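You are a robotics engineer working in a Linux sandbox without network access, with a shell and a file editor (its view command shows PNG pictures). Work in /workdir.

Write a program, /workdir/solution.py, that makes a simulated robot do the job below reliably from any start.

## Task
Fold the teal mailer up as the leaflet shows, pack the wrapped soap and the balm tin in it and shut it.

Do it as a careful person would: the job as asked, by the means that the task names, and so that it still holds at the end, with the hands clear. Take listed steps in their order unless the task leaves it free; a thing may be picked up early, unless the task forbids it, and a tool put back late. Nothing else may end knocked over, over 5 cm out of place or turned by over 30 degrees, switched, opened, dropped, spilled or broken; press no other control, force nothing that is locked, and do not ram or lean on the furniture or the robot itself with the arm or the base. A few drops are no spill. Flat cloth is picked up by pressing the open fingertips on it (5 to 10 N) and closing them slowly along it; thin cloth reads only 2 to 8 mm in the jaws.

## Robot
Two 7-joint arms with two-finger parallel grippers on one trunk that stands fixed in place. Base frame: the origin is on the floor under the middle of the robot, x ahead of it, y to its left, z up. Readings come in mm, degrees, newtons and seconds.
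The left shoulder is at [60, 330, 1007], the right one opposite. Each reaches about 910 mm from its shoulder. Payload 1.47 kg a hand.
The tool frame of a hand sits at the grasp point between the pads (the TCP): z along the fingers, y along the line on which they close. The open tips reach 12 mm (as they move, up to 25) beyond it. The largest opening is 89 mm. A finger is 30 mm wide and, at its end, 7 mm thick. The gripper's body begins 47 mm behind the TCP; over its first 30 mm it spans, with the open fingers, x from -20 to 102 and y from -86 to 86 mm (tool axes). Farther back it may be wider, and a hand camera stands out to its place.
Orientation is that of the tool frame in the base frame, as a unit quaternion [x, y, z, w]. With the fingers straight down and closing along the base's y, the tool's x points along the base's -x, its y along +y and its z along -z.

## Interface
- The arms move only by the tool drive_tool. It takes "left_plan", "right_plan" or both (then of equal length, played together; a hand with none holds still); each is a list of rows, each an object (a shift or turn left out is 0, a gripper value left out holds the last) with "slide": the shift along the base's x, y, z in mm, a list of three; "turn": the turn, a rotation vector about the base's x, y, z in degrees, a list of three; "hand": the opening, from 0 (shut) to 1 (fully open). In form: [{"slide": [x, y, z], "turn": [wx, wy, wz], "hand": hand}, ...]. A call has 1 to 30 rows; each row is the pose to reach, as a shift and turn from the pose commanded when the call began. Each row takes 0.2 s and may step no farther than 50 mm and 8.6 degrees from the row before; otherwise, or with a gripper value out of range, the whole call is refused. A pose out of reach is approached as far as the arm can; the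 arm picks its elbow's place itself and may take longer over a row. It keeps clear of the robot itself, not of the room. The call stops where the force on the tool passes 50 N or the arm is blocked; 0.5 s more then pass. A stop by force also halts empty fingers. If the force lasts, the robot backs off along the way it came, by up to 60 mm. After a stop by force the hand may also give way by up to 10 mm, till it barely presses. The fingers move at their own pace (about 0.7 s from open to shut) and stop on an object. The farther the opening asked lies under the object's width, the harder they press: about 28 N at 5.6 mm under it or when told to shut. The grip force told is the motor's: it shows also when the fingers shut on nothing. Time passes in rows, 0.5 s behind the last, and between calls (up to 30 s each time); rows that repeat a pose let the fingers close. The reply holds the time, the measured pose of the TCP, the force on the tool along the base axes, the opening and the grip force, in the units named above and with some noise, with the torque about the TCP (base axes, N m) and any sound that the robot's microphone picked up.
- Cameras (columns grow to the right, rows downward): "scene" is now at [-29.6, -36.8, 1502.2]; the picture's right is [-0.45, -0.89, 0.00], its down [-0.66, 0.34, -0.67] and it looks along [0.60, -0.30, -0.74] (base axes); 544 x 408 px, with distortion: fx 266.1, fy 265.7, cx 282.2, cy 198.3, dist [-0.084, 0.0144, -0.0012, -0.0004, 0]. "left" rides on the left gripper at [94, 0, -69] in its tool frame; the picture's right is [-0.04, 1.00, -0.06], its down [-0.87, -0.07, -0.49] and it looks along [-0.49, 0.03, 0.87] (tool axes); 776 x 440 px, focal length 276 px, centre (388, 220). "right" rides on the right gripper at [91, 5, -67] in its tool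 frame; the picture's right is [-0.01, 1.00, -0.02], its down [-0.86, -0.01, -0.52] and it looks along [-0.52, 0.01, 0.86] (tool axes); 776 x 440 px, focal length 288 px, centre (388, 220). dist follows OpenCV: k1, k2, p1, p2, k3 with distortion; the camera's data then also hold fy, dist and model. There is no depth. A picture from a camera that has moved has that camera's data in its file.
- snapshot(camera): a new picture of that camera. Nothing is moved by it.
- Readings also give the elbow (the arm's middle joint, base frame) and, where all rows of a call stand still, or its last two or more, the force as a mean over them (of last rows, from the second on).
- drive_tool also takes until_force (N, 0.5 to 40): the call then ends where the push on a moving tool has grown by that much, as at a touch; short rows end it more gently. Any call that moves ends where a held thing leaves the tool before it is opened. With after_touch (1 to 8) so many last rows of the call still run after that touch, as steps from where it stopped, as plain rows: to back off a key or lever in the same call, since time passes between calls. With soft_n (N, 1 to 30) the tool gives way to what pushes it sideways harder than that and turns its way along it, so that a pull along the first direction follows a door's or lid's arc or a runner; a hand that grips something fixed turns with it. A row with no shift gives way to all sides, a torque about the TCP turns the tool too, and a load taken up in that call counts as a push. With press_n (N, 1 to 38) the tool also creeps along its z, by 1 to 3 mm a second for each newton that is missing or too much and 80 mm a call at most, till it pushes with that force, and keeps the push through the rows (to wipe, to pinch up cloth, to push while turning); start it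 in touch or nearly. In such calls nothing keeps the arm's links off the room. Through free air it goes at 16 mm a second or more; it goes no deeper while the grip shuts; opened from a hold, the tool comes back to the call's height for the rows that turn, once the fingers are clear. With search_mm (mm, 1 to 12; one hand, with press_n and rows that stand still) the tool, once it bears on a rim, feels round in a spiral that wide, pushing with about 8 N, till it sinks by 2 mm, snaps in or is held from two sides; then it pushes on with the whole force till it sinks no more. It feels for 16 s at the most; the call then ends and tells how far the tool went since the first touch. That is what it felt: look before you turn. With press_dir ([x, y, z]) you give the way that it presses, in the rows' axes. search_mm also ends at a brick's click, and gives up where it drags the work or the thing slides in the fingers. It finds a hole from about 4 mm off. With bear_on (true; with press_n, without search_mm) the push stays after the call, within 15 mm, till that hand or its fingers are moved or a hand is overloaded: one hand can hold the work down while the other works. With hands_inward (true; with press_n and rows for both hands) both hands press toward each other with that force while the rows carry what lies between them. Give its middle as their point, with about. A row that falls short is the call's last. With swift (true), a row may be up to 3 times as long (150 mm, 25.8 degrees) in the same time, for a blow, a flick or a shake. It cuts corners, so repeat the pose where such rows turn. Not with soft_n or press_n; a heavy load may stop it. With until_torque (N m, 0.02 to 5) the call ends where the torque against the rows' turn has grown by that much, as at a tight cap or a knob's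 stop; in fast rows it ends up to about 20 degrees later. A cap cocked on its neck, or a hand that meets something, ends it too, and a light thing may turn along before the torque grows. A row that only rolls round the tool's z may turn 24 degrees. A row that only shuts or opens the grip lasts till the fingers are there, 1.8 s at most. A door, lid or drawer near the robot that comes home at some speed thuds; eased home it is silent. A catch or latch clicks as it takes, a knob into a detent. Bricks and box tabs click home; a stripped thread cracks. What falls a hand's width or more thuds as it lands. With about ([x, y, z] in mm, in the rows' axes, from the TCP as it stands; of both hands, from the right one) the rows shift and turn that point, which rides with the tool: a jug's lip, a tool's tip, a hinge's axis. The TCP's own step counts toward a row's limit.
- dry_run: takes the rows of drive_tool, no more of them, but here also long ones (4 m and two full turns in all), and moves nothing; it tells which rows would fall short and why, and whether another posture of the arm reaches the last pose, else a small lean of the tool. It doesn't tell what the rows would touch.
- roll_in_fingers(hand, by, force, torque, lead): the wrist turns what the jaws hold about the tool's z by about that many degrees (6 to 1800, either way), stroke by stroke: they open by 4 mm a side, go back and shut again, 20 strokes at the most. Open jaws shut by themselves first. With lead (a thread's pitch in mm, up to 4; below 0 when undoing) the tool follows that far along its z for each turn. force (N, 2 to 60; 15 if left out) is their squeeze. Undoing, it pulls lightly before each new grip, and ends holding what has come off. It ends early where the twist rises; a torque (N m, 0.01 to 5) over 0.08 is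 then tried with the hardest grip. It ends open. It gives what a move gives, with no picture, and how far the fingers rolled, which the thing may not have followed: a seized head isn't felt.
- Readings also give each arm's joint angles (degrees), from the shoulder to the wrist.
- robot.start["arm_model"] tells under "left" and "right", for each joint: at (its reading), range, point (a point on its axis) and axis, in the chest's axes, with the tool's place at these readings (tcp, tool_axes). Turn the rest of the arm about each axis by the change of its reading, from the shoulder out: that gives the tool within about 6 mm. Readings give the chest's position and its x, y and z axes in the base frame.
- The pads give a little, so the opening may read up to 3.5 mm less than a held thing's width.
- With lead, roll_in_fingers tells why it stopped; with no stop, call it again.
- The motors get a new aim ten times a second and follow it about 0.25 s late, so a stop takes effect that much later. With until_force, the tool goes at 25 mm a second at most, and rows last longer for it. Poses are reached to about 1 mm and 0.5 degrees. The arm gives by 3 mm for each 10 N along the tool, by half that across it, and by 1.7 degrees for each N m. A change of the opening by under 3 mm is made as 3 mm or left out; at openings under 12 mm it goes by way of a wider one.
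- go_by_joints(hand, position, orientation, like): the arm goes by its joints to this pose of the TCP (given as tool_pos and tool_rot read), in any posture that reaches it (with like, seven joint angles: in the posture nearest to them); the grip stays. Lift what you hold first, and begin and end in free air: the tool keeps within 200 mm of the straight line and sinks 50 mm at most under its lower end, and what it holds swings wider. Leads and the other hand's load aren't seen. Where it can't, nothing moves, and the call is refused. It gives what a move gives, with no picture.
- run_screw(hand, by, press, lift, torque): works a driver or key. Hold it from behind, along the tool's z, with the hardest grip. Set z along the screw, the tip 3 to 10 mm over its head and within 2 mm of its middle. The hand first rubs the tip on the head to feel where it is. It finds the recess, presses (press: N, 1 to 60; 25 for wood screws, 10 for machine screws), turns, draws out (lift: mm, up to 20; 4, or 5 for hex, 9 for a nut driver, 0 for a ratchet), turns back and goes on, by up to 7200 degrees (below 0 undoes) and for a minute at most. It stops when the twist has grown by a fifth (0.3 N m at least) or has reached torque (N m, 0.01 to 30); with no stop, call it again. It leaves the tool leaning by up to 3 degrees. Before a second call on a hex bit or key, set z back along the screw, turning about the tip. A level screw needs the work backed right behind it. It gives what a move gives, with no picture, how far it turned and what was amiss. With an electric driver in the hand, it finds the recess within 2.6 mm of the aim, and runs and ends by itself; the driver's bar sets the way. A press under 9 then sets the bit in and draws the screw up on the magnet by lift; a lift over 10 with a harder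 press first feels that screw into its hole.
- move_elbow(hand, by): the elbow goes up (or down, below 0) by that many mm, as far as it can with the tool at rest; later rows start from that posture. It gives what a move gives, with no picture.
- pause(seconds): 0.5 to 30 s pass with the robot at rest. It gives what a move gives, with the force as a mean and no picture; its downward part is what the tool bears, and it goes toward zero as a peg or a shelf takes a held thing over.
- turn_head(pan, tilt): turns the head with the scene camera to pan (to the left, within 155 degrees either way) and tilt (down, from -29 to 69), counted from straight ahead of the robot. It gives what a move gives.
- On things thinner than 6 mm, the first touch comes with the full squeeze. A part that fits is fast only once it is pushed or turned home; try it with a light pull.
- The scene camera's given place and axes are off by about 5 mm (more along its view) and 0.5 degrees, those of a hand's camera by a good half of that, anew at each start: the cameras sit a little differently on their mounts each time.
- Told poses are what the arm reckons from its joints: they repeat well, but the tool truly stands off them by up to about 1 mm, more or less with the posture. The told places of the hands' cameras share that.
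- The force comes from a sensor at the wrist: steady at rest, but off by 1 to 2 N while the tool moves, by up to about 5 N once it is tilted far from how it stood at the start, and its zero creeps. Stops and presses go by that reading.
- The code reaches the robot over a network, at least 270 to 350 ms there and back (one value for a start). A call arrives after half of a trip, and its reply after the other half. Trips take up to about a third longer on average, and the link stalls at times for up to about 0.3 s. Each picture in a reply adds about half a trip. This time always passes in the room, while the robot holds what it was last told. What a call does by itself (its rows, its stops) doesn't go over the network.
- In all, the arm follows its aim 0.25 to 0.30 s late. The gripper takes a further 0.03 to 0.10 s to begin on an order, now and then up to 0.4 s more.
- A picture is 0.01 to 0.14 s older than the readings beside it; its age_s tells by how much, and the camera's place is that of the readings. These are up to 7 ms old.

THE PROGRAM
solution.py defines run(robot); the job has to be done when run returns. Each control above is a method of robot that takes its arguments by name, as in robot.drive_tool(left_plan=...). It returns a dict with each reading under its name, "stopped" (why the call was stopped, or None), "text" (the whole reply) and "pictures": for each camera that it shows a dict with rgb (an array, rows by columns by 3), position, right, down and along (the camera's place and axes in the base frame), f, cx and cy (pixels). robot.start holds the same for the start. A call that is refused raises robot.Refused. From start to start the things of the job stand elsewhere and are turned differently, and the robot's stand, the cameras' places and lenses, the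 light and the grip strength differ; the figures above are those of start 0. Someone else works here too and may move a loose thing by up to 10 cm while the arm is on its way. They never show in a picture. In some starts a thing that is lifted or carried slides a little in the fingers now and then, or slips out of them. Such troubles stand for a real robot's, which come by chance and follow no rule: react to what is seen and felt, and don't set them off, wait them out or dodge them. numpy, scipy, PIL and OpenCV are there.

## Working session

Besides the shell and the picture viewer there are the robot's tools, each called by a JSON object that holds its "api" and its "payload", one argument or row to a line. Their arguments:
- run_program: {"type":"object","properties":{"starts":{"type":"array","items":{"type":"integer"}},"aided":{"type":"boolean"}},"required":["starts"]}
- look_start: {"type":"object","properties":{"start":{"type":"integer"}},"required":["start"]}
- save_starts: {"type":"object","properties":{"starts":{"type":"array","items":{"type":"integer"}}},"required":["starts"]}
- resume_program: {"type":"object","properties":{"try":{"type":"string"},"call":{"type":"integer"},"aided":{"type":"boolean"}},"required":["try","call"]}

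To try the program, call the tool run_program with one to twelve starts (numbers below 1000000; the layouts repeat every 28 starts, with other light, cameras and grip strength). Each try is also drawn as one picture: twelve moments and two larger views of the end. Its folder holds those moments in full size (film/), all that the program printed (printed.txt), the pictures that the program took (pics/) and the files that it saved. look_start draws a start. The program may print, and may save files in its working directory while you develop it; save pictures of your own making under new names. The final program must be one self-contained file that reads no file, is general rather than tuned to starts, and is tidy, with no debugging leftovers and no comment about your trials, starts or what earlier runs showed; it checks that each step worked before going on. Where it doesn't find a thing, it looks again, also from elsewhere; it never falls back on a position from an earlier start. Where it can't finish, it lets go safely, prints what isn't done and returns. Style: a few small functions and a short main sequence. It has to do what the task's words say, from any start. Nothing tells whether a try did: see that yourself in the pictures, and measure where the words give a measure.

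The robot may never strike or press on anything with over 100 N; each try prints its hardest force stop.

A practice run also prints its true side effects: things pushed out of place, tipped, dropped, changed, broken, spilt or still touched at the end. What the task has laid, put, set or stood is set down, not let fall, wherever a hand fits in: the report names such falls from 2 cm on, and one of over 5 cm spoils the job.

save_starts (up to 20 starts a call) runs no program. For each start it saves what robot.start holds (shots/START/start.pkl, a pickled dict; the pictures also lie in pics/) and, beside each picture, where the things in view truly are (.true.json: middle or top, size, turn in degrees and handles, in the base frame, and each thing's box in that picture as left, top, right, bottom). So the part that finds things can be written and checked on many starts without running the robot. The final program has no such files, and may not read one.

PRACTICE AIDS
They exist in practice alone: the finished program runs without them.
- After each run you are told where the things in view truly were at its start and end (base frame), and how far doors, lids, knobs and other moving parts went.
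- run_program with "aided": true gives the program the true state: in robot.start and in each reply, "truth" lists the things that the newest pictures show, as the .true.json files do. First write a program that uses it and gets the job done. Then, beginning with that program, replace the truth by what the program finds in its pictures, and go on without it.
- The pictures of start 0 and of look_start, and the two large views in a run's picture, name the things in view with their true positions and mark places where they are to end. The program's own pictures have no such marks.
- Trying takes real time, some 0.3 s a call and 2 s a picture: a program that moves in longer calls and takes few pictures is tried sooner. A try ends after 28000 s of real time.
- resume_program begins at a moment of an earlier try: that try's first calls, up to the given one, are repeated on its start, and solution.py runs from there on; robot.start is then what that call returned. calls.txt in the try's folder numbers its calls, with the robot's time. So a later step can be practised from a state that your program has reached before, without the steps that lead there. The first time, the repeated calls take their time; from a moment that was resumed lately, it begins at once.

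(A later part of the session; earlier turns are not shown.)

View /workdir/pics/m0.png

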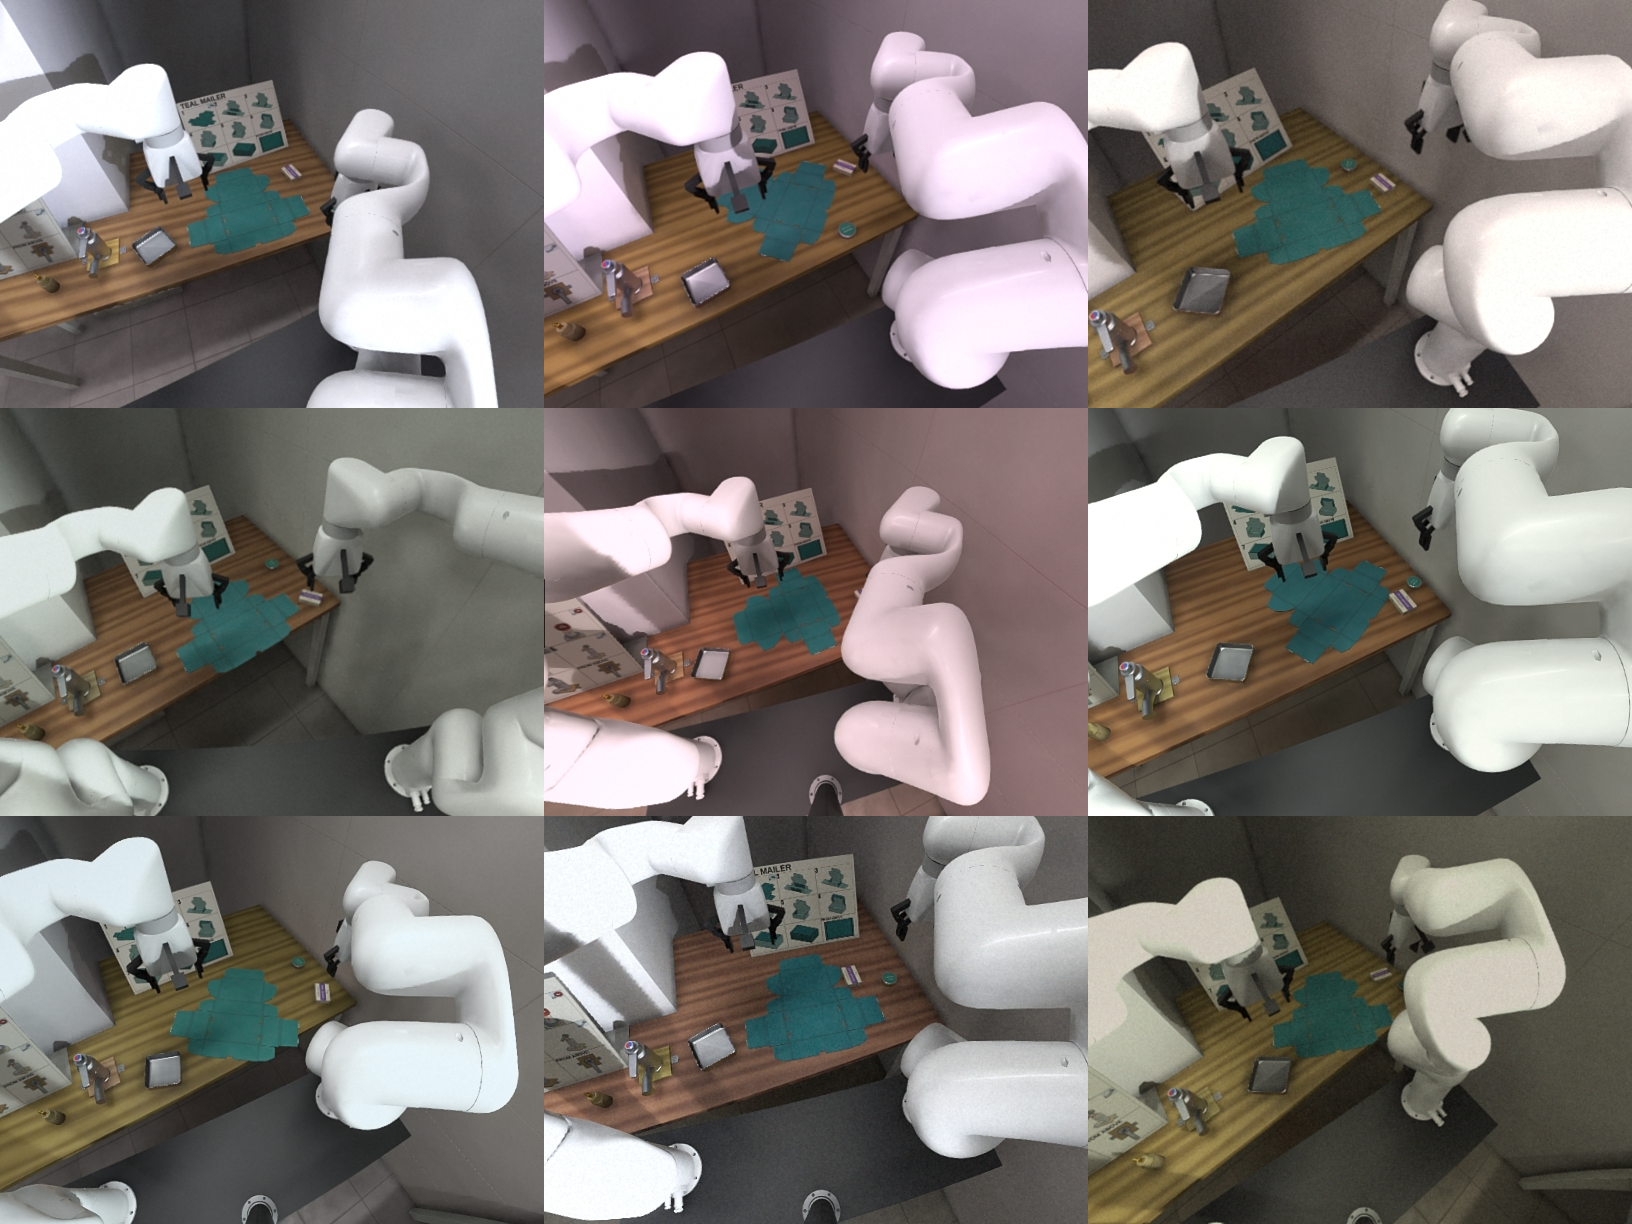

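View /workdir/pics/m1.png

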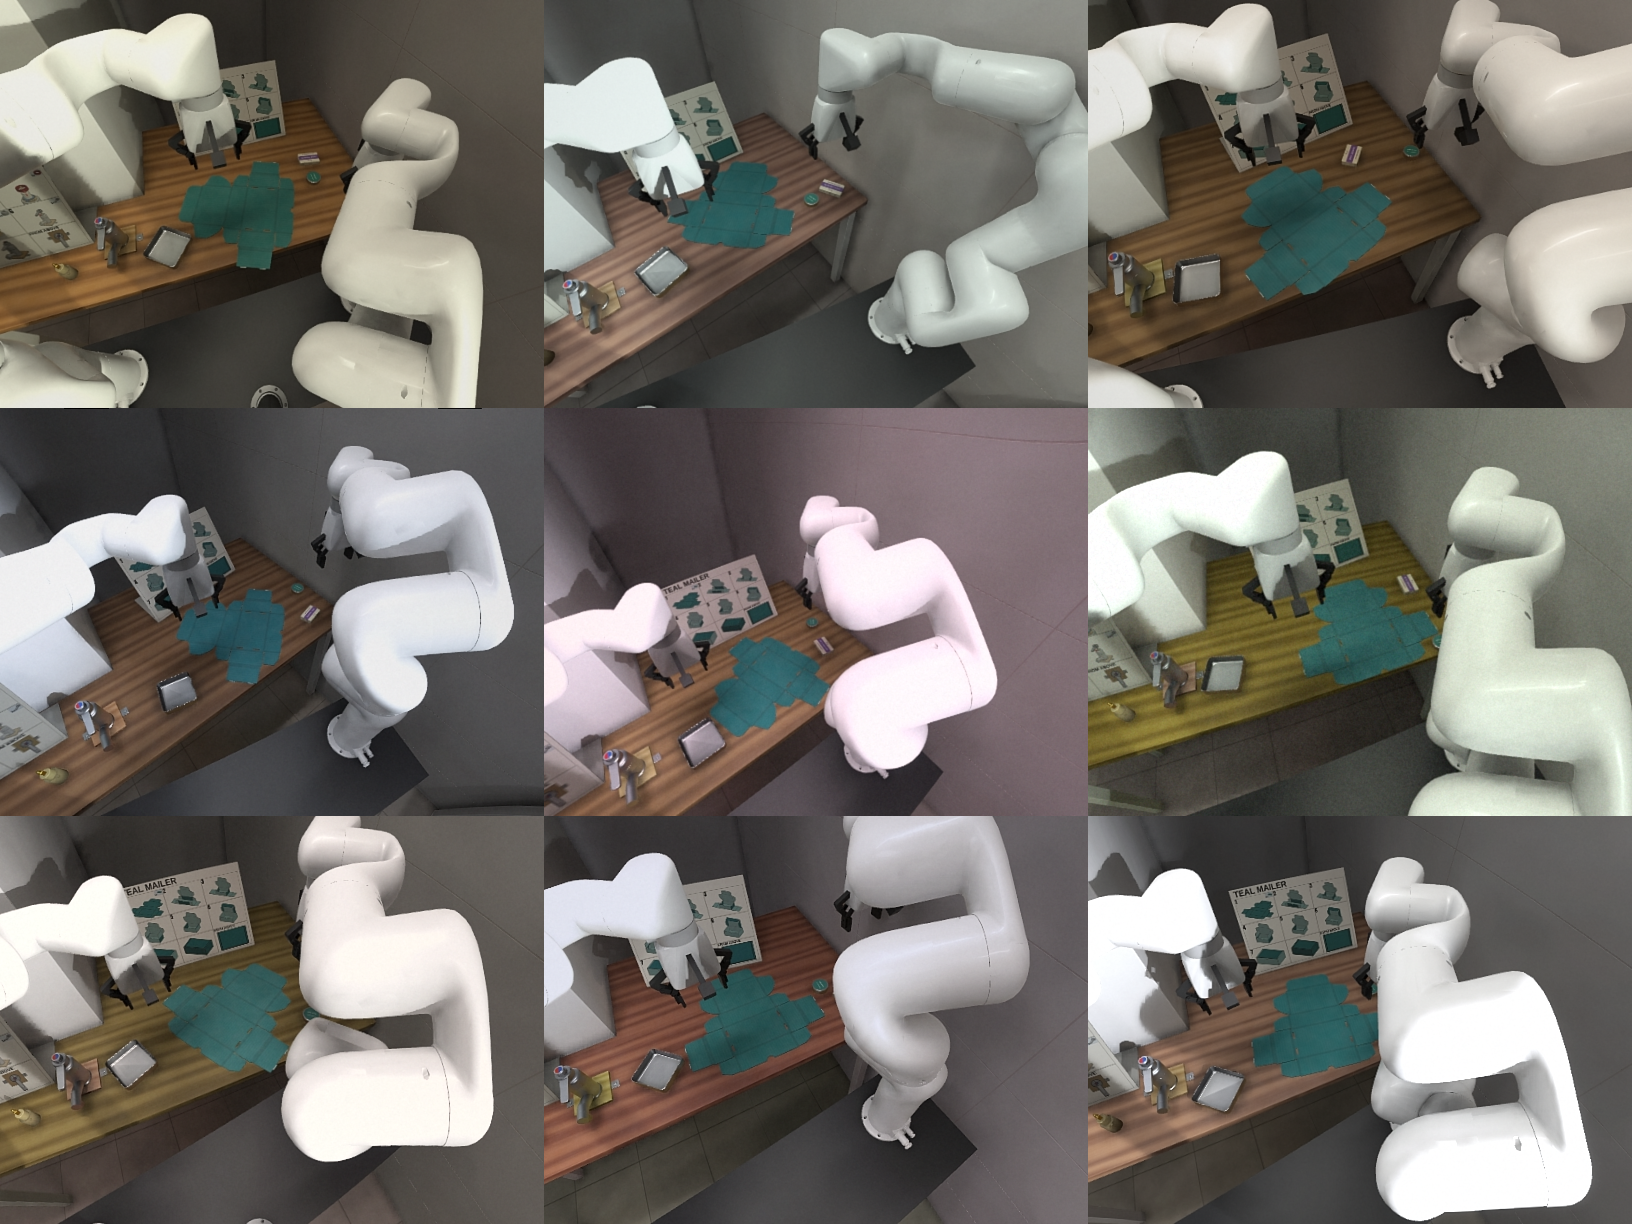

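```bash
mkdir -p /workdir/dev; cd /workdir; cat > dev/base0.py <<'E'
import pickle
import numpy as np
from scipy.spatial.transform import Rotation as Rot
DOWN=Rot.from_quat([0,1,0,0])
def ori(yaw=0,pitch=0,roll=0):
    return Rot.from_euler('z',yaw,degrees=True)*Rot.from_euler('y',-pitch,degrees=True)*Rot.from_euler('x',roll,degrees=True)*DOWN
class Bot:
    def __init__(s,robot):
        s.r=robot; s.last=robot.start
    def pos(s,h): return np.array(s.last[h+'_tool_pos'],float)
    def rot(s,h): return Rot.from_quat(s.last[h+'_tool_rot'])
    def go(s,h,p,R=None,hand=None,step=40,**kw):
        d=np.array(p,float)-s.pos(h)
        w=np.zeros(3) if R is None else (R*s.rot(h).inv()).as_rotvec(degrees=True)
        n=int(max(1,np.ceil(np.linalg.norm(d)/step),np.ceil(np.linalg.norm(w)/8)))
        rows=[{'slide':list(d*(i+1)/n),'turn':list(w*(i+1)/n)} for i in range(n)]
        if hand is not None:
            for r in rows: r['hand']=hand
        s.last=s.r.drive_tool(**{h+'_plan':rows},**kw)
        print(h,'->',np.round(p),s.pos(h),s.last['stopped'])
        return s.last
    def snap(s,c,name):
        r=s.r.snapshot(camera=c)
        pickle.dump((r,{k:v for k,v in s.last.items() if k!='pictures'}),open(name+'.pkl','wb'))
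        return r
E
cat dev/base0.py > solution.py; cat >> solution.py <<'E'
def run(robot):
    b=Bot(robot)
    r=b.go('left',[600,-200,1000],ori(0,-29))
    print(r['text']); print(r.keys(), r['pictures'].keys())
    r=b.snap('left','blank1'); print(r['text']); print(r.keys())
    b.go('left',[580,-200,900],ori(0,-29)); b.snap('left','blank2')
    b.go('left',[750,-220,900],ori(0,-29)); b.snap('left','blank3')
    b.go('left',[790,-200,950],ori(0,25)); b.snap('left','leaf1')
    b.go('left',[500,0,1000],ori(0,0))
    b.go('right',[500,-250,1050],ori(90,45)); b.snap('right','grip1')
    b.go('left',[500,0,1000],ori(-90,0)); b.snap('right','grip2')
    b.go('left',[500,0,1000],ori(-90,0),hand=0.5); b.snap('right','grip3')
    b.go('left',[500,0,1000],ori(-90,0),hand=0); b.snap('right','grip4')
    b.go('left',[500,0,1000],ori(0,0),hand=0); b.snap('right','grip5')
    b.snap('left','own')
    print(b.last['text'])
E
```

```text
(no output)
```

{"api": "run_program", "payload": {
  "starts": [0],
  "aided": true
}}

```text
start 0: the program ran to its end; ended at 24 s after 20 calls; force stops 0; side effects: none; picture: runs/003_start0/film.png
truly, at the start (base frame, mm): teal mailer middle [549.0, -199.0, 743.0], turned -97.0 degrees; wrapped soap middle [693.0, -447.0, 751.0], turned 5.0 degrees; teal mailer inside top [553.0, -199.0, 745.0], turned -97.0 degrees; balm tin middle [452.0, -505.0, 751.0], turned 14.0 degrees; teal mailer right front ear middle [451.0, -303.0, 743.0], turned to -0.0 degrees (shut 90.0, open 0.0); teal mailer left front ear middle [478.0, -75.0, 743.0], turned to -0.0 degrees (shut 90.0, open 0.0); teal mailer left wall top middle [567.0, -44.0, 743.0], turned to 0.0 degrees (shut 90.0, open 0.0); teal mailer left inner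 wall middle [571.0, -12.0, 743.0], turned to 0.0 degrees (shut 90.0, open 0.0); teal mailer left outer wall middle [563.0, -77.0, 743.0], turned to -0.0 degrees (shut 90.0, open 0.0); teal mailer right inner wall middle [527.0, -386.0, 743.0], turned to 0.0 degrees (shut 90.0, open 0.0); teal mailer right wall top middle [531.0, -354.0, 743.0], turned to 0.0 degrees (shut 90.0, open 0.0); teal mailer front wall middle [464.0, -189.0, 743.0], turned to 0.0 degrees (shut 90.0, open 0.0); teal mailer right outer wall middle [535.0, -321.0, 743.0], turned to -0.0 degrees (shut 90.0, open 0.0); scrap tin middle [573.0, 130.0, 755.0], turned -70.0 degrees; teal mailer left back ear middle [646.0, -95.0, 743.0], turned to 0.0 degrees (shut 90.0, open 0.0); knurled top nut middle [622.0, 296.0, 879.0], turned -95.0 degrees
truly, at the end (base frame, mm): teal mailer middle [549.0, -199.0, 743.0], turned -97.0 degrees; wrapped soap middle [693.0, -447.0, 751.0], turned 5.0 degrees; teal mailer inside top [553.0, -199.0, 745.0], turned -97.0 degrees; balm tin middle [452.0, -505.0, 751.0], turned 14.0 degrees; teal mailer left inner wall middle [571.0, -12.0, 743.0], turned to 0.0 degrees (shut 90.0, open 0.0); teal mailer left front ear middle [478.0, -75.0, 743.0], turned to -0.0 degrees (shut 90.0, open 0.0); teal mailer left wall top middle [567.0, -44.0, 743.0], turned to 0.0 degrees (shut 90.0, open 0.0); teal mailer left outer wall middle [563.0, -77.0, 743.0], turned to -0.0 degrees (shut 90.0, open 0.0); scrap tin middle [573.0, 130.0, 755.0], turned -70.0 degrees; teal mailer left back ear middle [646.0, -95.0, 743.0], turned to 0.0 degrees (shut 90.0, open 0.0); teal mailer front wall middle [464.0, -189.0, 743.0], turned to 0.0 degrees (shut 90.0, open 0.0); teal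 mailer right front ear middle [451.0, -303.0, 743.0], turned to -0.0 degrees (shut 90.0, open 0.0); teal mailer right outer wall middle [535.0, -321.0, 743.0], turned to -0.0 degrees (shut 90.0, open 0.0); teal mailer right wall top middle [531.0, -354.0, 743.0], turned to 0.0 degrees (shut 90.0, open 0.0); teal mailer right inner wall middle [527.0, -386.0, 743.0], turned to 0.0 degrees (shut 90.0, open 0.0); teal mailer back wall middle [634.0, -209.0, 743.0], turned to -0.0 degrees (shut 90.0, open 0.0)
truly, parts that move: teal mailer right front ear turns from 90 (shut) to 0 (open) degrees: -0 at the start, -0 to -0 on the way, -0 at the end; teal mailer left front ear turns from 90 (shut) to 0 (open) degrees: -0 at the start, -0 to -0 on the way, -0 at the end; teal mailer left wall top turns from 90 (shut) to 0 (open) degrees: 0 at the start, 0 to 0 on the way, 0 at the end; teal mailer left inner wall turns from 90 (shut) to 0 (open) degrees: 0 at the start, 0 to 0 on the way, 0 at the end; teal mailer left outer wall turns from 90 (shut) to 0 (open) degrees: -0 at the start, -0 to -0 on the way, -0 at the end; teal mailer right inner wall turns from 90 (shut) to 0 (open) degrees: 0 at the start, 0 to 0 on the way, 0 at the end; teal mailer right wall top turns from 90 (shut) to 0 (open) degrees: 0 at the start, 0 to 0 on the way, 0 at the end; teal mailer front wall turns from 90 (shut) to 0 (open) degrees: 0 at the start, 0 to 0 on the way, 0 at the end
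.9, 1147.9]
left hand out of reach, approached as far as the arm can: row 3 (row 3: the arm is stretched; short by 24.0 mm and 3.0 degrees)
right_tool_pos: [273.6, -373.4, 978.6]
right_tool_rot: [0.0, 1.0, 0.001, 0.0]
right_ft_force: [-0.3, 0.1, 0.0]
right_torque: [-0.01, -0.04, 0.0]
right_opening: 88.8
right_grip_force: 0.0
right_joint angles: [-53.7, -64.2, 29.1, 154.8, 26.1, 86.8, 138.3]
right_elbow: [-64.0, -117.9, 1176.1]
left joints allow a turn about the tool's z of: [40.0, -320.0]
chest position: [0.0, -0.1, 1007.0]
chest axes: [[1.0, 0.0, 0.0], [0.0, 1.0, 0.0], [0.0, 0.0, 1.0]]
head pan, tilt: [-27.0, 48.0]
dict_keys(['stopped', 'text', 'clock', 'left_tool_pos', 'left_tool_rot', 'left_ft_force', 'left_torque', 'left_opening', 'left_grip_force', 'left_joint angles', 'left_elbow', 'left hand out of reach, approached as far as the arm can', 'right_tool_pos', 'right_tool_rot', 'right_ft_force', 'right_torque', 'right_opening', 'right_grip_force', 'right_joint angles', 'right_elbow', "left joints allow a turn about the tool's z of", 'chest position', 'chest axes', 'head pan, tilt', 'truth', 'pictures']) dict_keys([])
taken
dict_keys(['stopped', 'text', 'taken', 'truth', 'pictures'])
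left -> [ 580 -200  900] [ 516.6  -95.5 1032.4] None
left -> [ 750 -220  900] [ 516.6  -95.3 1032.3] None
left -> [ 790 -200  950] [ 518.   -95.3 1031.1] None
left -> [ 500    0 1000] [ 4.998e+02 -2.000e-01  9.997e+02] None
right -> [ 500 -250 1050] [ 500.3 -250.  1050.2] None
left -> [ 500    0 1000] [501.3   1.1 999.4] None
left -> [ 500    0 1000] [5.005e+02 6.000e-01 9.992e+02] None
left -> [ 500    0 1000] [5.005e+02 6.000e-01 9.992e+02] None
left -> [ 500    0 1000] [ 500.    -0.  1000.4] None
clock: 23.2
left_tool_pos: [500.0, -0.0, 1000.4]
left_tool_rot: [0.0, 1.0, -0.001, 0.001]
left_ft_force: [0.1, -0.3, -0.1]
left_torque: [0.05, 0.02, 0.01]
left_opening: 0.0
left_grip_force: 21.9
left_joint angles: [-10.4, 85.8, 123.0, 87.1, -87.0, 122.9, -101.3]
left_elbow: [353.0, 339.1, 1057.0]
right_tool_pos: [500.0, -249.8, 1049.7]
right_tool_rot: [-0.652, 0.654, 0.272, 0.272]
right_ft_force: [-0.2, 2.1, -0.3]
right_torque: [-0.2, -0.02, -0.02]
right_opening: 88.8
right_grip_force: 0.0
right_joint angles: [-31.5, -4.3, 19.5, 116.2, 45.8, 83.1, 65.7]
right_elbow: [92.1, -328.9, 1303.0]
left joints allow a turn about the tool's z of: [70.0, -280.0]
chest position: [0.0, -0.1, 1007.0]
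chest axes: [[1.0, 0.0, 0.0], [0.0, 1.0, 0.0], [0.0, 0.0, 1.0]]
head pan, tilt: [-27.0, 48.0]
```

```bash
cd /workdir; ls runs/003_start0 runs/003_start0/*/; head -c 1500 runs/003_start0/printed.txt; cat runs/003_start0/calls.txt | cut -c1-200
```

```text
runs/003_start0:
blank1.pkl
blank2.pkl
blank3.pkl
calls.txt
film
film.png
grip1.pkl
grip2.pkl
grip3.pkl
grip4.pkl
grip5.pkl
leaf1.pkl
own.pkl
pics
printed.txt
solution.py

runs/003_start0/film/:
00_0s.png
01_0s.png
02_5s.png
03_5s.png
04_12s.png
05_12s.png
06_18s.png
07_18s.png
08_23s.png
09_23s.png
10_24s.png
11_24s.png

runs/003_start0/pics/:
000_left.json
000_left.png
000_right.json
000_right.png
000_scene.json
000_scene.png
002_left.json
002_left.png
004_left.json
004_left.png
006_left.json
006_left.png
009_left.json
009_left.png
013_right.json
013_right.png
015_right.json
015_right.png
018_right.json
018_right.png
020_right.json
020_right.png
023_right.json
023_right.png
024_left.json
024_left.png
left -> [ 600 -200 1000] [ 516.5  -94.4 1033.7] None
clock: 1.6
left_tool_pos: [516.5, -94.4, 1033.7]
left_tool_rot: [0.001, 0.995, 0.001, -0.098]
left_ft_force: [-0.1, -0.3, 0.0]
left_torque: [0.06, 0.0, 0.0]
left_opening: 88.8
left_grip_force: 0.1
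left_joint angles: [37.1, 51.6, 9.6, 28.2, 0.2, 108.9, -136.3]
left_elbow: [263.0, 164.9, 1147.9]
left hand out of reach, approached as far as the arm can: row 3 (row 3: the arm is stretched; short by 24.0 mm and 3.0 degrees)
right_tool_pos: [273.6, -373.4, 978.6]
right_tool_rot: [0.0, 1.0, 0.001, 0.0]
right_ft_force: [-0.3, 0.1, 0.0]
right_torque: [-0.01, -0.04, 0.0]
right_opening: 88.8
right_grip_force: 0.0
right_joint angles: [-53.7, -64.2, 29.1, 154.8, 26.1, 86.8, 138.3]
right_elbow: [-64.0, -117.9, 1176.1]
left joints allow a turn about the tool's z of: [40.0, -320.0]
chest position: [0.0, -0.1, 1007.0]
chest axes: [[1.0, 0.0, 0.0], [0.0, 1.0, 0.0], [0.0, 0.0, 1.0]]
head pan, tilt: [-27.0, 48.0]
dict_keys(['stopped', 'text', 'clock', 'left_tool_pos', 'left_tool_rot', 'left_ft_force', 'left_torque', 'left_opening', 'left_grip_force', 'left_joint angles', 'left_elbow', 'left hand out of reach, approached as far as the arm can', 'right_tool_pos', 'right_tool_rot', 'right_ft_force', 'right_torque', 'right_opening', 'right_grip_force', 'right_joint angles', 'right_elbow', "left joints allow a turn about the tool's z of", 'chest position', 'chest axes', 'head pan, tilt', 'truth', 'pictures']) dict_keys([])
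taken
dict_keys(['stopped1 1.6 s drive_tool
2 1.9 s snapshot
3 3.2 s drive_tool
4 3.5 s snapshot
5 4.8 s drive_tool
6 5.1 s snapshot
7 6.4 s drive_tool
8 6.7 s snapshot
9 8.6 s drive_tool
10 12.1 s drive_tool
11 12.4 s snapshot
12 15.9 s drive_tool
13 16.2 s snapshot
14 18.0 s drive_tool
15 18.4 s snapshot
16 19.6 s drive_tool
17 20.0 s snapshot
18 23.2 s drive_tool
19 23.5 s snapshot
20 24.1 s snapshot
```

View /workdir/runs/003_start0/film.png

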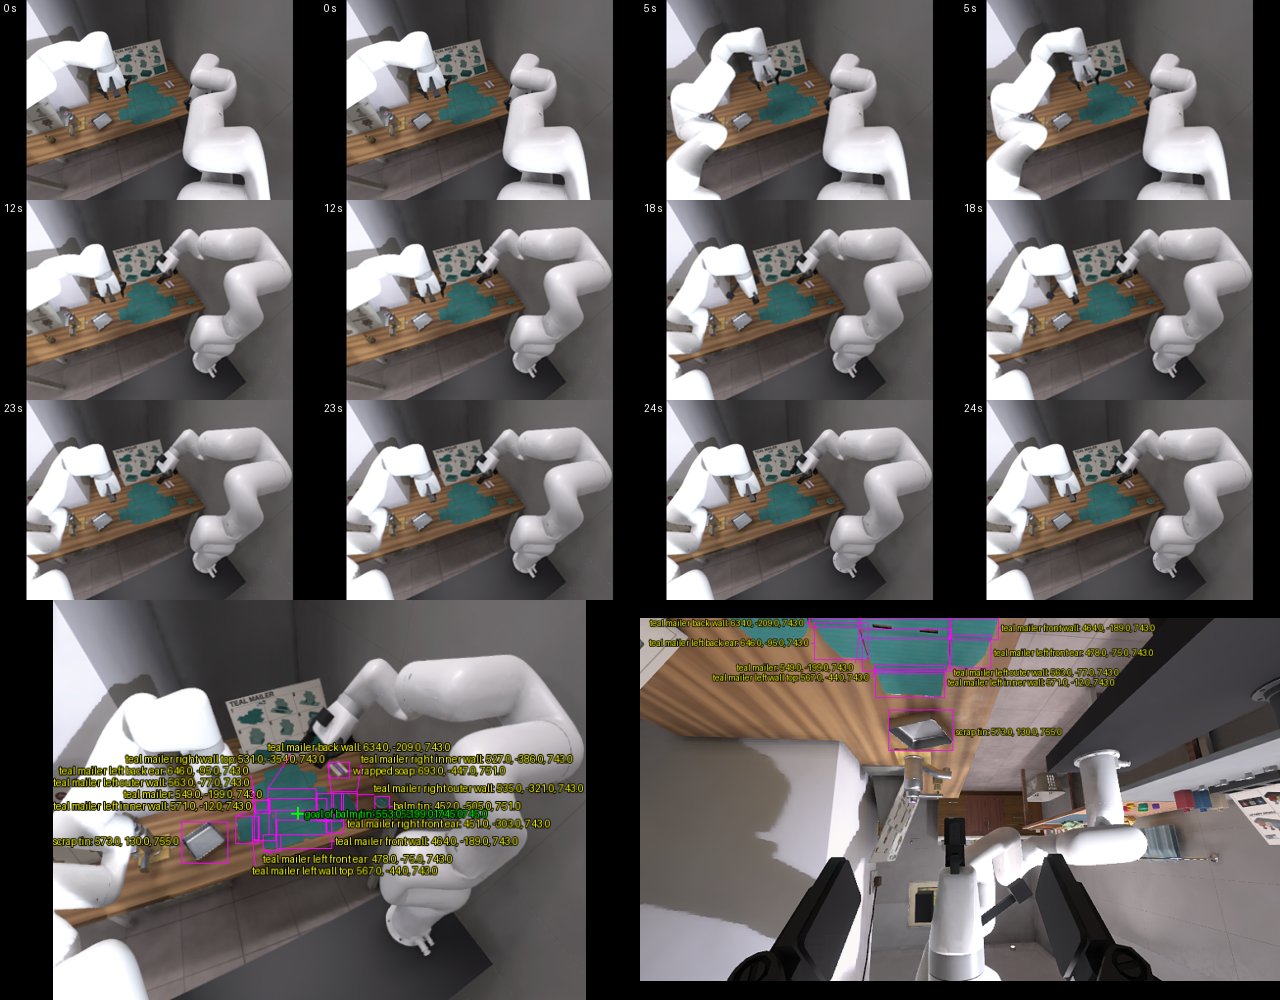

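```bash
cd /workdir; python3 -c "
from PIL import Image
M=Image.new('RGB',(1500,1000))
for i,n in enumerate(['015_right','018_right','020_right','023_right','013_right']):
    im=Image.open(f'runs/003_start0/pics/{n}.png').rotate(180).crop((263,0,513,250)).resize((500,500),Image.LANCZOS)
    M.paste(im,((i%3)*500,(i//3)*500))
im=Image.open(f'runs/003_start0/pics/024_left.png').rotate(180).crop((263,0,513,250)).resize((500,500),Image.LANCZOS)
M.paste(im,(1000,500))
M.save('pics/a.png')
"
```

```text
(no output)
```

View /workdir/pics/a.png

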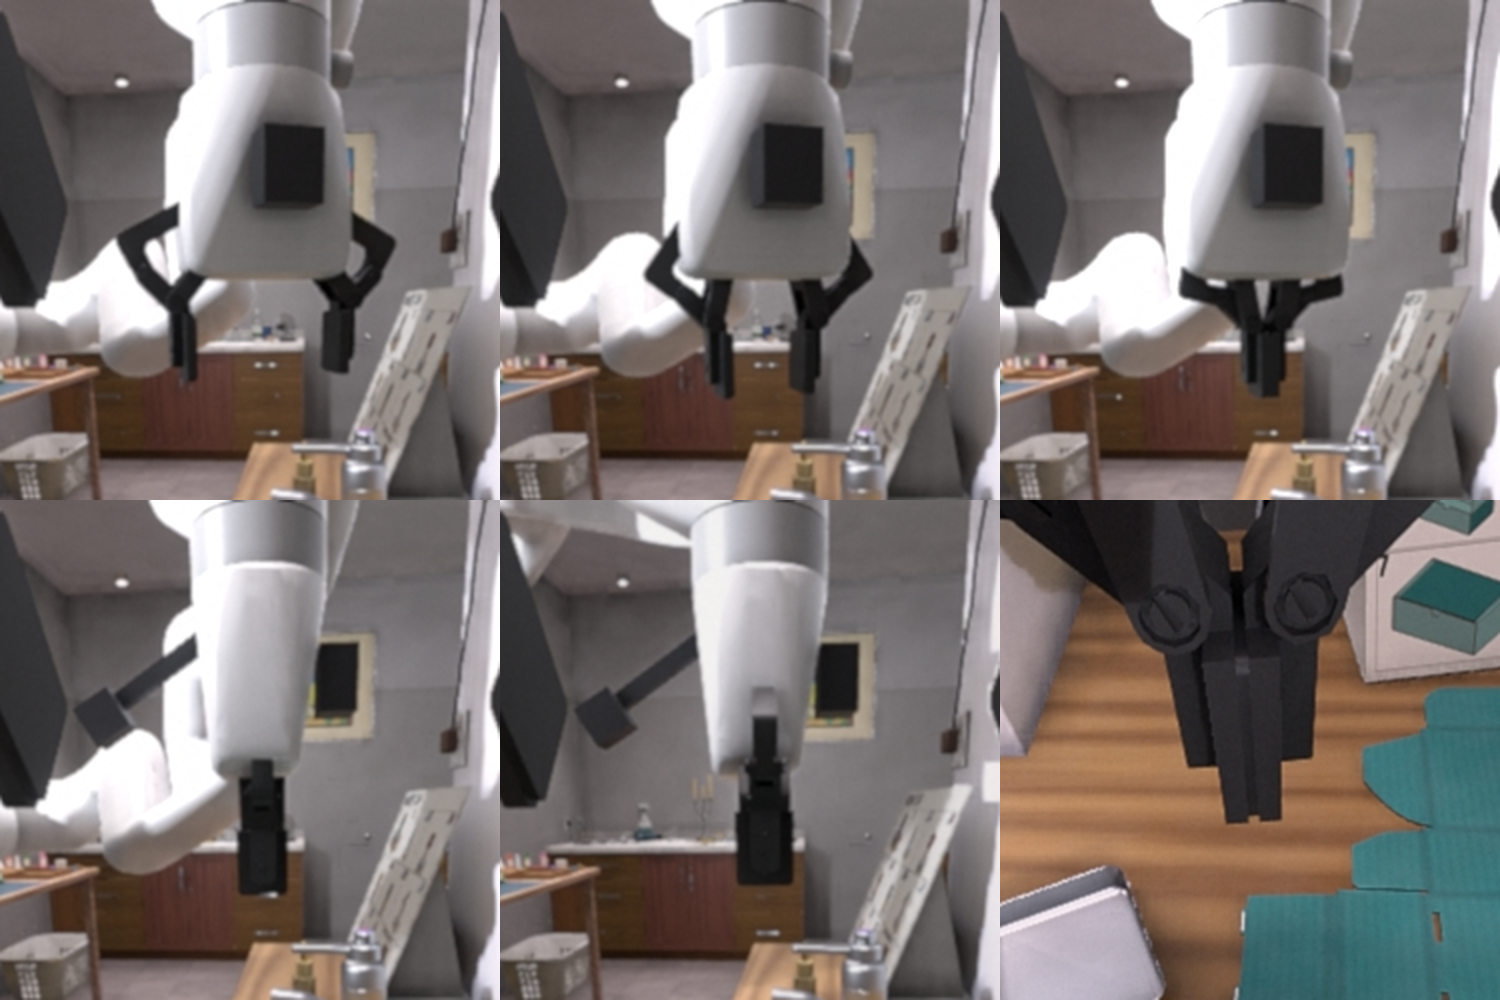

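```bash
cd /workdir; cat dev/base0.py > solution.py; cat >> solution.py <<'E'
def run(robot):
    b=Bot(robot)
    b.go('left',[400,200,1080],ori(0,0))
    b.go('right',[500,-107,960],ori(0,-20)); b.snap('right','blank1')
    b.go('right',[420,-200,850],ori(0,-20)); b.snap('right','blank2')
    b.go('right',[420,-20,850],ori(0,-20)); b.snap('right','blank3')
    b.go('right',[600,-107,850],ori(0,-10)); b.snap('right','blank4')
    b.go('right',[700,-107,950],ori(0,30)); b.snap('right','leaf1')
    b.go('right',[720,-107,1000],ori(0,40)); b.snap('right','leaf2')
E
```

```text
(no output)
```

{"api": "run_program", "payload": {
  "starts": [7],
  "aided": true
}}

```text
start 7: the program ran to its end; ended at 20 s after 13 calls; force stops 0; side effects: none; picture: runs/004_start7/film.png
truly, at the start (base frame, mm): teal mailer middle [400.0, -107.0, 732.0], turned -91.0 degrees; wrapped soap middle [539.0, -270.0, 740.0], turned 1.0 degrees; teal mailer inside top [404.0, -107.0, 733.0], turned -91.0 degrees; balm tin middle [492.0, -392.0, 740.0], turned 86.0 degrees; teal mailer left back ear middle [488.0, 6.0, 732.0], turned to 0.0 degrees (shut 90.0, open 0.0); teal mailer left outer wall middle [403.0, 16.0, 732.0], turned to -0.0 degrees (shut 90.0, open 0.0); teal mailer left wall top middle [404.0, 49.0, 732.0], turned to 0.0 degrees (shut 90.0, open 0.0); teal mailer left inner wall middle [405.0, 82.0, 732.0], turned to 0.0 degrees (shut 90.0, open 0.0); teal mailer left lid wing middle [574.0, -7.0, 732.0], turned to 0.0 degrees (shut 90.0, open 0.0); teal mailer back wall middle [486.0, -109.0, 732.0], turned to -0.0 degrees (shut 90.0, open 0.0); teal mailer right inner wall middle [396.0, -295.0, 732.0], turned to 0.0 degrees (shut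 90.0, open 0.0); teal mailer left front ear middle [318.0, 10.0, 732.0], turned to -0.0 degrees (shut 90.0, open 0.0); teal mailer right wall top middle [397.0, -262.0, 732.0], turned to 0.0 degrees (shut 90.0, open 0.0); teal mailer lid middle [571.0, -111.0, 732.0], turned to -0.0 degrees (shut 90.0, open 0.0); teal mailer right outer wall middle [397.0, -230.0, 732.0], turned to -0.0 degrees (shut 90.0, open 0.0); teal mailer front wall middle [314.0, -105.0, 732.0], turned to 0.0 degrees (shut 90.0, open 0.0)
truly, at the end (base frame, mm): teal mailer middle [400.0, -107.0, 732.0], turned -91.0 degrees; wrapped soap middle [539.0, -270.0, 740.0], turned 1.0 degrees; teal mailer inside top [404.0, -107.0, 733.0], turned -91.0 degrees; balm tin middle [492.0, -392.0, 740.0], turned 86.0 degrees; leaflet middle [817.0, -151.0, 863.0], turned -90.0 degrees; teal mailer tuck flap middle [651.0, -112.0, 732.0], turned to -0.0 degrees (shut 90.0, open 0.0); knurled top nut middle [367.0, 401.0, 867.0], turned -84.0 degrees; teal mailer lid middle [571.0, -111.0, 732.0], turned to -0.0 degrees (shut 90.0, open 0.0); chrome handle middle [335.0, 397.0, 850.0], turned -84.0 degrees; teal mailer left lid wing middle [574.0, -7.0, 732.0], turned to 0.0 degrees (shut 90.0, open 0.0); teal mailer right lid wing middle [569.0, -214.0, 732.0], turned to 0.0 degrees (shut 90.0, open 0.0); chrome dome middle [367.0, 401.0, 824.0], turned -84.0 degrees; scrap tin middle [380.0, 216.0, 744.0], turned -70.0 degrees; teal mailer back wall middle [486.0, -109.0, 732.0], turned to -0.0 degrees (shut 90.0, open 0.0); teal mailer left inner wall middle [405.0, 82.0, 732.0], turned to 0.0 degrees (shut 90.0, open 0.0); teal mailer left back ear middle [488.0, 6.0, 732.0], turned to 0.0 degrees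 (shut 90.0, open 0.0)
truly, parts that move: teal mailer left back ear turns from 90 (shut) to 0 (open) degrees: 0 at the start, 0 to 0 on the way, 0 at the end; teal mailer left outer wall turns from 90 (shut) to 0 (open) degrees: -0 at the start, -0 to -0 on the way, -0 at the end; teal mailer left wall top turns from 90 (shut) to 0 (open) degrees: 0 at the start, 0 to 0 on the way, 0 at the end; teal mailer left inner wall turns from 90 (shut) to 0 (open) degrees: 0 at the start, 0 to 0 on the way, 0 at the end; teal mailer left lid wing turns from 90 (shut) to 0 (open) degrees: 0 at the start, 0 to 0 on the way, 0 at the end; teal mailer back wall turns from 90 (shut) to 0 (open) degrees: -0 at the start, -0 to -0 on the way, -0 at the end; teal mailer right inner wall turns from 90 (shut) to 0 (open) degrees: 0 at the start, 0 to 0 on the way, 0 at the end; teal mailer left front ear turns from 90 (shut) to 0 (open) degrees: -0 at the start, -0 to -0 on the way, -0 at the end
left -> [ 400  200 1080] [ 399.9  199.9 1079.5] None
right -> [ 500 -107  960] [ 500.1 -106.8  959.7] None
right -> [ 420 -200  850] [ 419.9 -200.2  850.2] None
right -> [420 -20 850] [420.6 -20.2 850.6] None
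right -> [ 600 -107  850] [ 599.6 -106.3  849.9] None
right -> [ 700 -107  950] [ 700.5 -107.5  949.3] None
right -> [ 720 -107 1000] [ 719.5 -106.8 1000.8] None
```

```bash
cd /workdir; cat > dev/vis.py <<'E'
import numpy as np, cv2, pickle
def proj(c,P):
    d=np.asarray(P,float)-c['position']
    z=d@c['along']; x=d@c['right']/z; y=d@c['down']/z
    if 'dist' in c:
        k1,k2,p1,p2,k3=c['dist']; r2=x*x+y*y; k=1+k1*r2+k2*r2**2+k3*r2**3
        x,y=x*k+2*p1*x*y+p2*(r2+2*x*x), y*k+p1*(r2+2*y*y)+2*p2*x*y
    u=c['cx']+c['f']*x; v=c['cy']+c.get('fy',c['f'])*y
    u=np.where(z>1,u,-1e4)
    return np.stack([u,v],-1)
def ortho(c,centre,yaw,z,xr,yr,s):
    a=np.radians(yaw); X=np.array([np.cos(a),np.sin(a),0]); Y=np.array([-np.sin(a),np.cos(a),0])
    xs=np.arange(xr[0],xr[1],1/s); ys=np.arange(yr[1],yr[0],-1/s)
    gx,gy=np.meshgrid(xs,ys)
    P=np.array([centre[0],centre[1],z])+gx[...,None]*X+gy[...,None]*Y
    uv=proj(c,P).astype(np.float32)-0.5
    return cv2.remap(c['rgb'],uv[...,0],uv[...,1],cv2.INTER_CUBIC)
def load(f,cam):
    return pickle.load(open(f,'rb'))[0]['pictures'][cam]
E
python3 - <<'E'
import sys; sys.path.insert(0,'dev')
from vis import *
from PIL import Image
a=load('runs/004_start7/leaf1.pkl','right')['rgb'][::-1,::-1]
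Image.fromarray(a).crop((130,0,650,440)).resize((1300,1100),Image.LANCZOS).save('pics/a.png')
c=load('runs/004_start7/blank1.pkl','right')
im=ortho(c,(400,-107),-91.3,733.5,(-240,240),(-130,290),3)
for x in range(-240,240,20):
    cv2.line(im,((x+240)*3,0),((x+240)*3,12),(255,255,0),1); cv2.putText(im,str(x),((x+240)*3-12,25),0,0.4,(255,255,0))
for y in range(-120,290,20):
    cv2.line(im,(0,(290-y)*3),(12,(290-y)*3),(255,255,0),1); cv2.putText(im,str(y),(14,(290-y)*3+4),0,0.4,(255,255,0))
Image.fromarray(im).save('pics/b.png')
E
```

```text
(no output)
```

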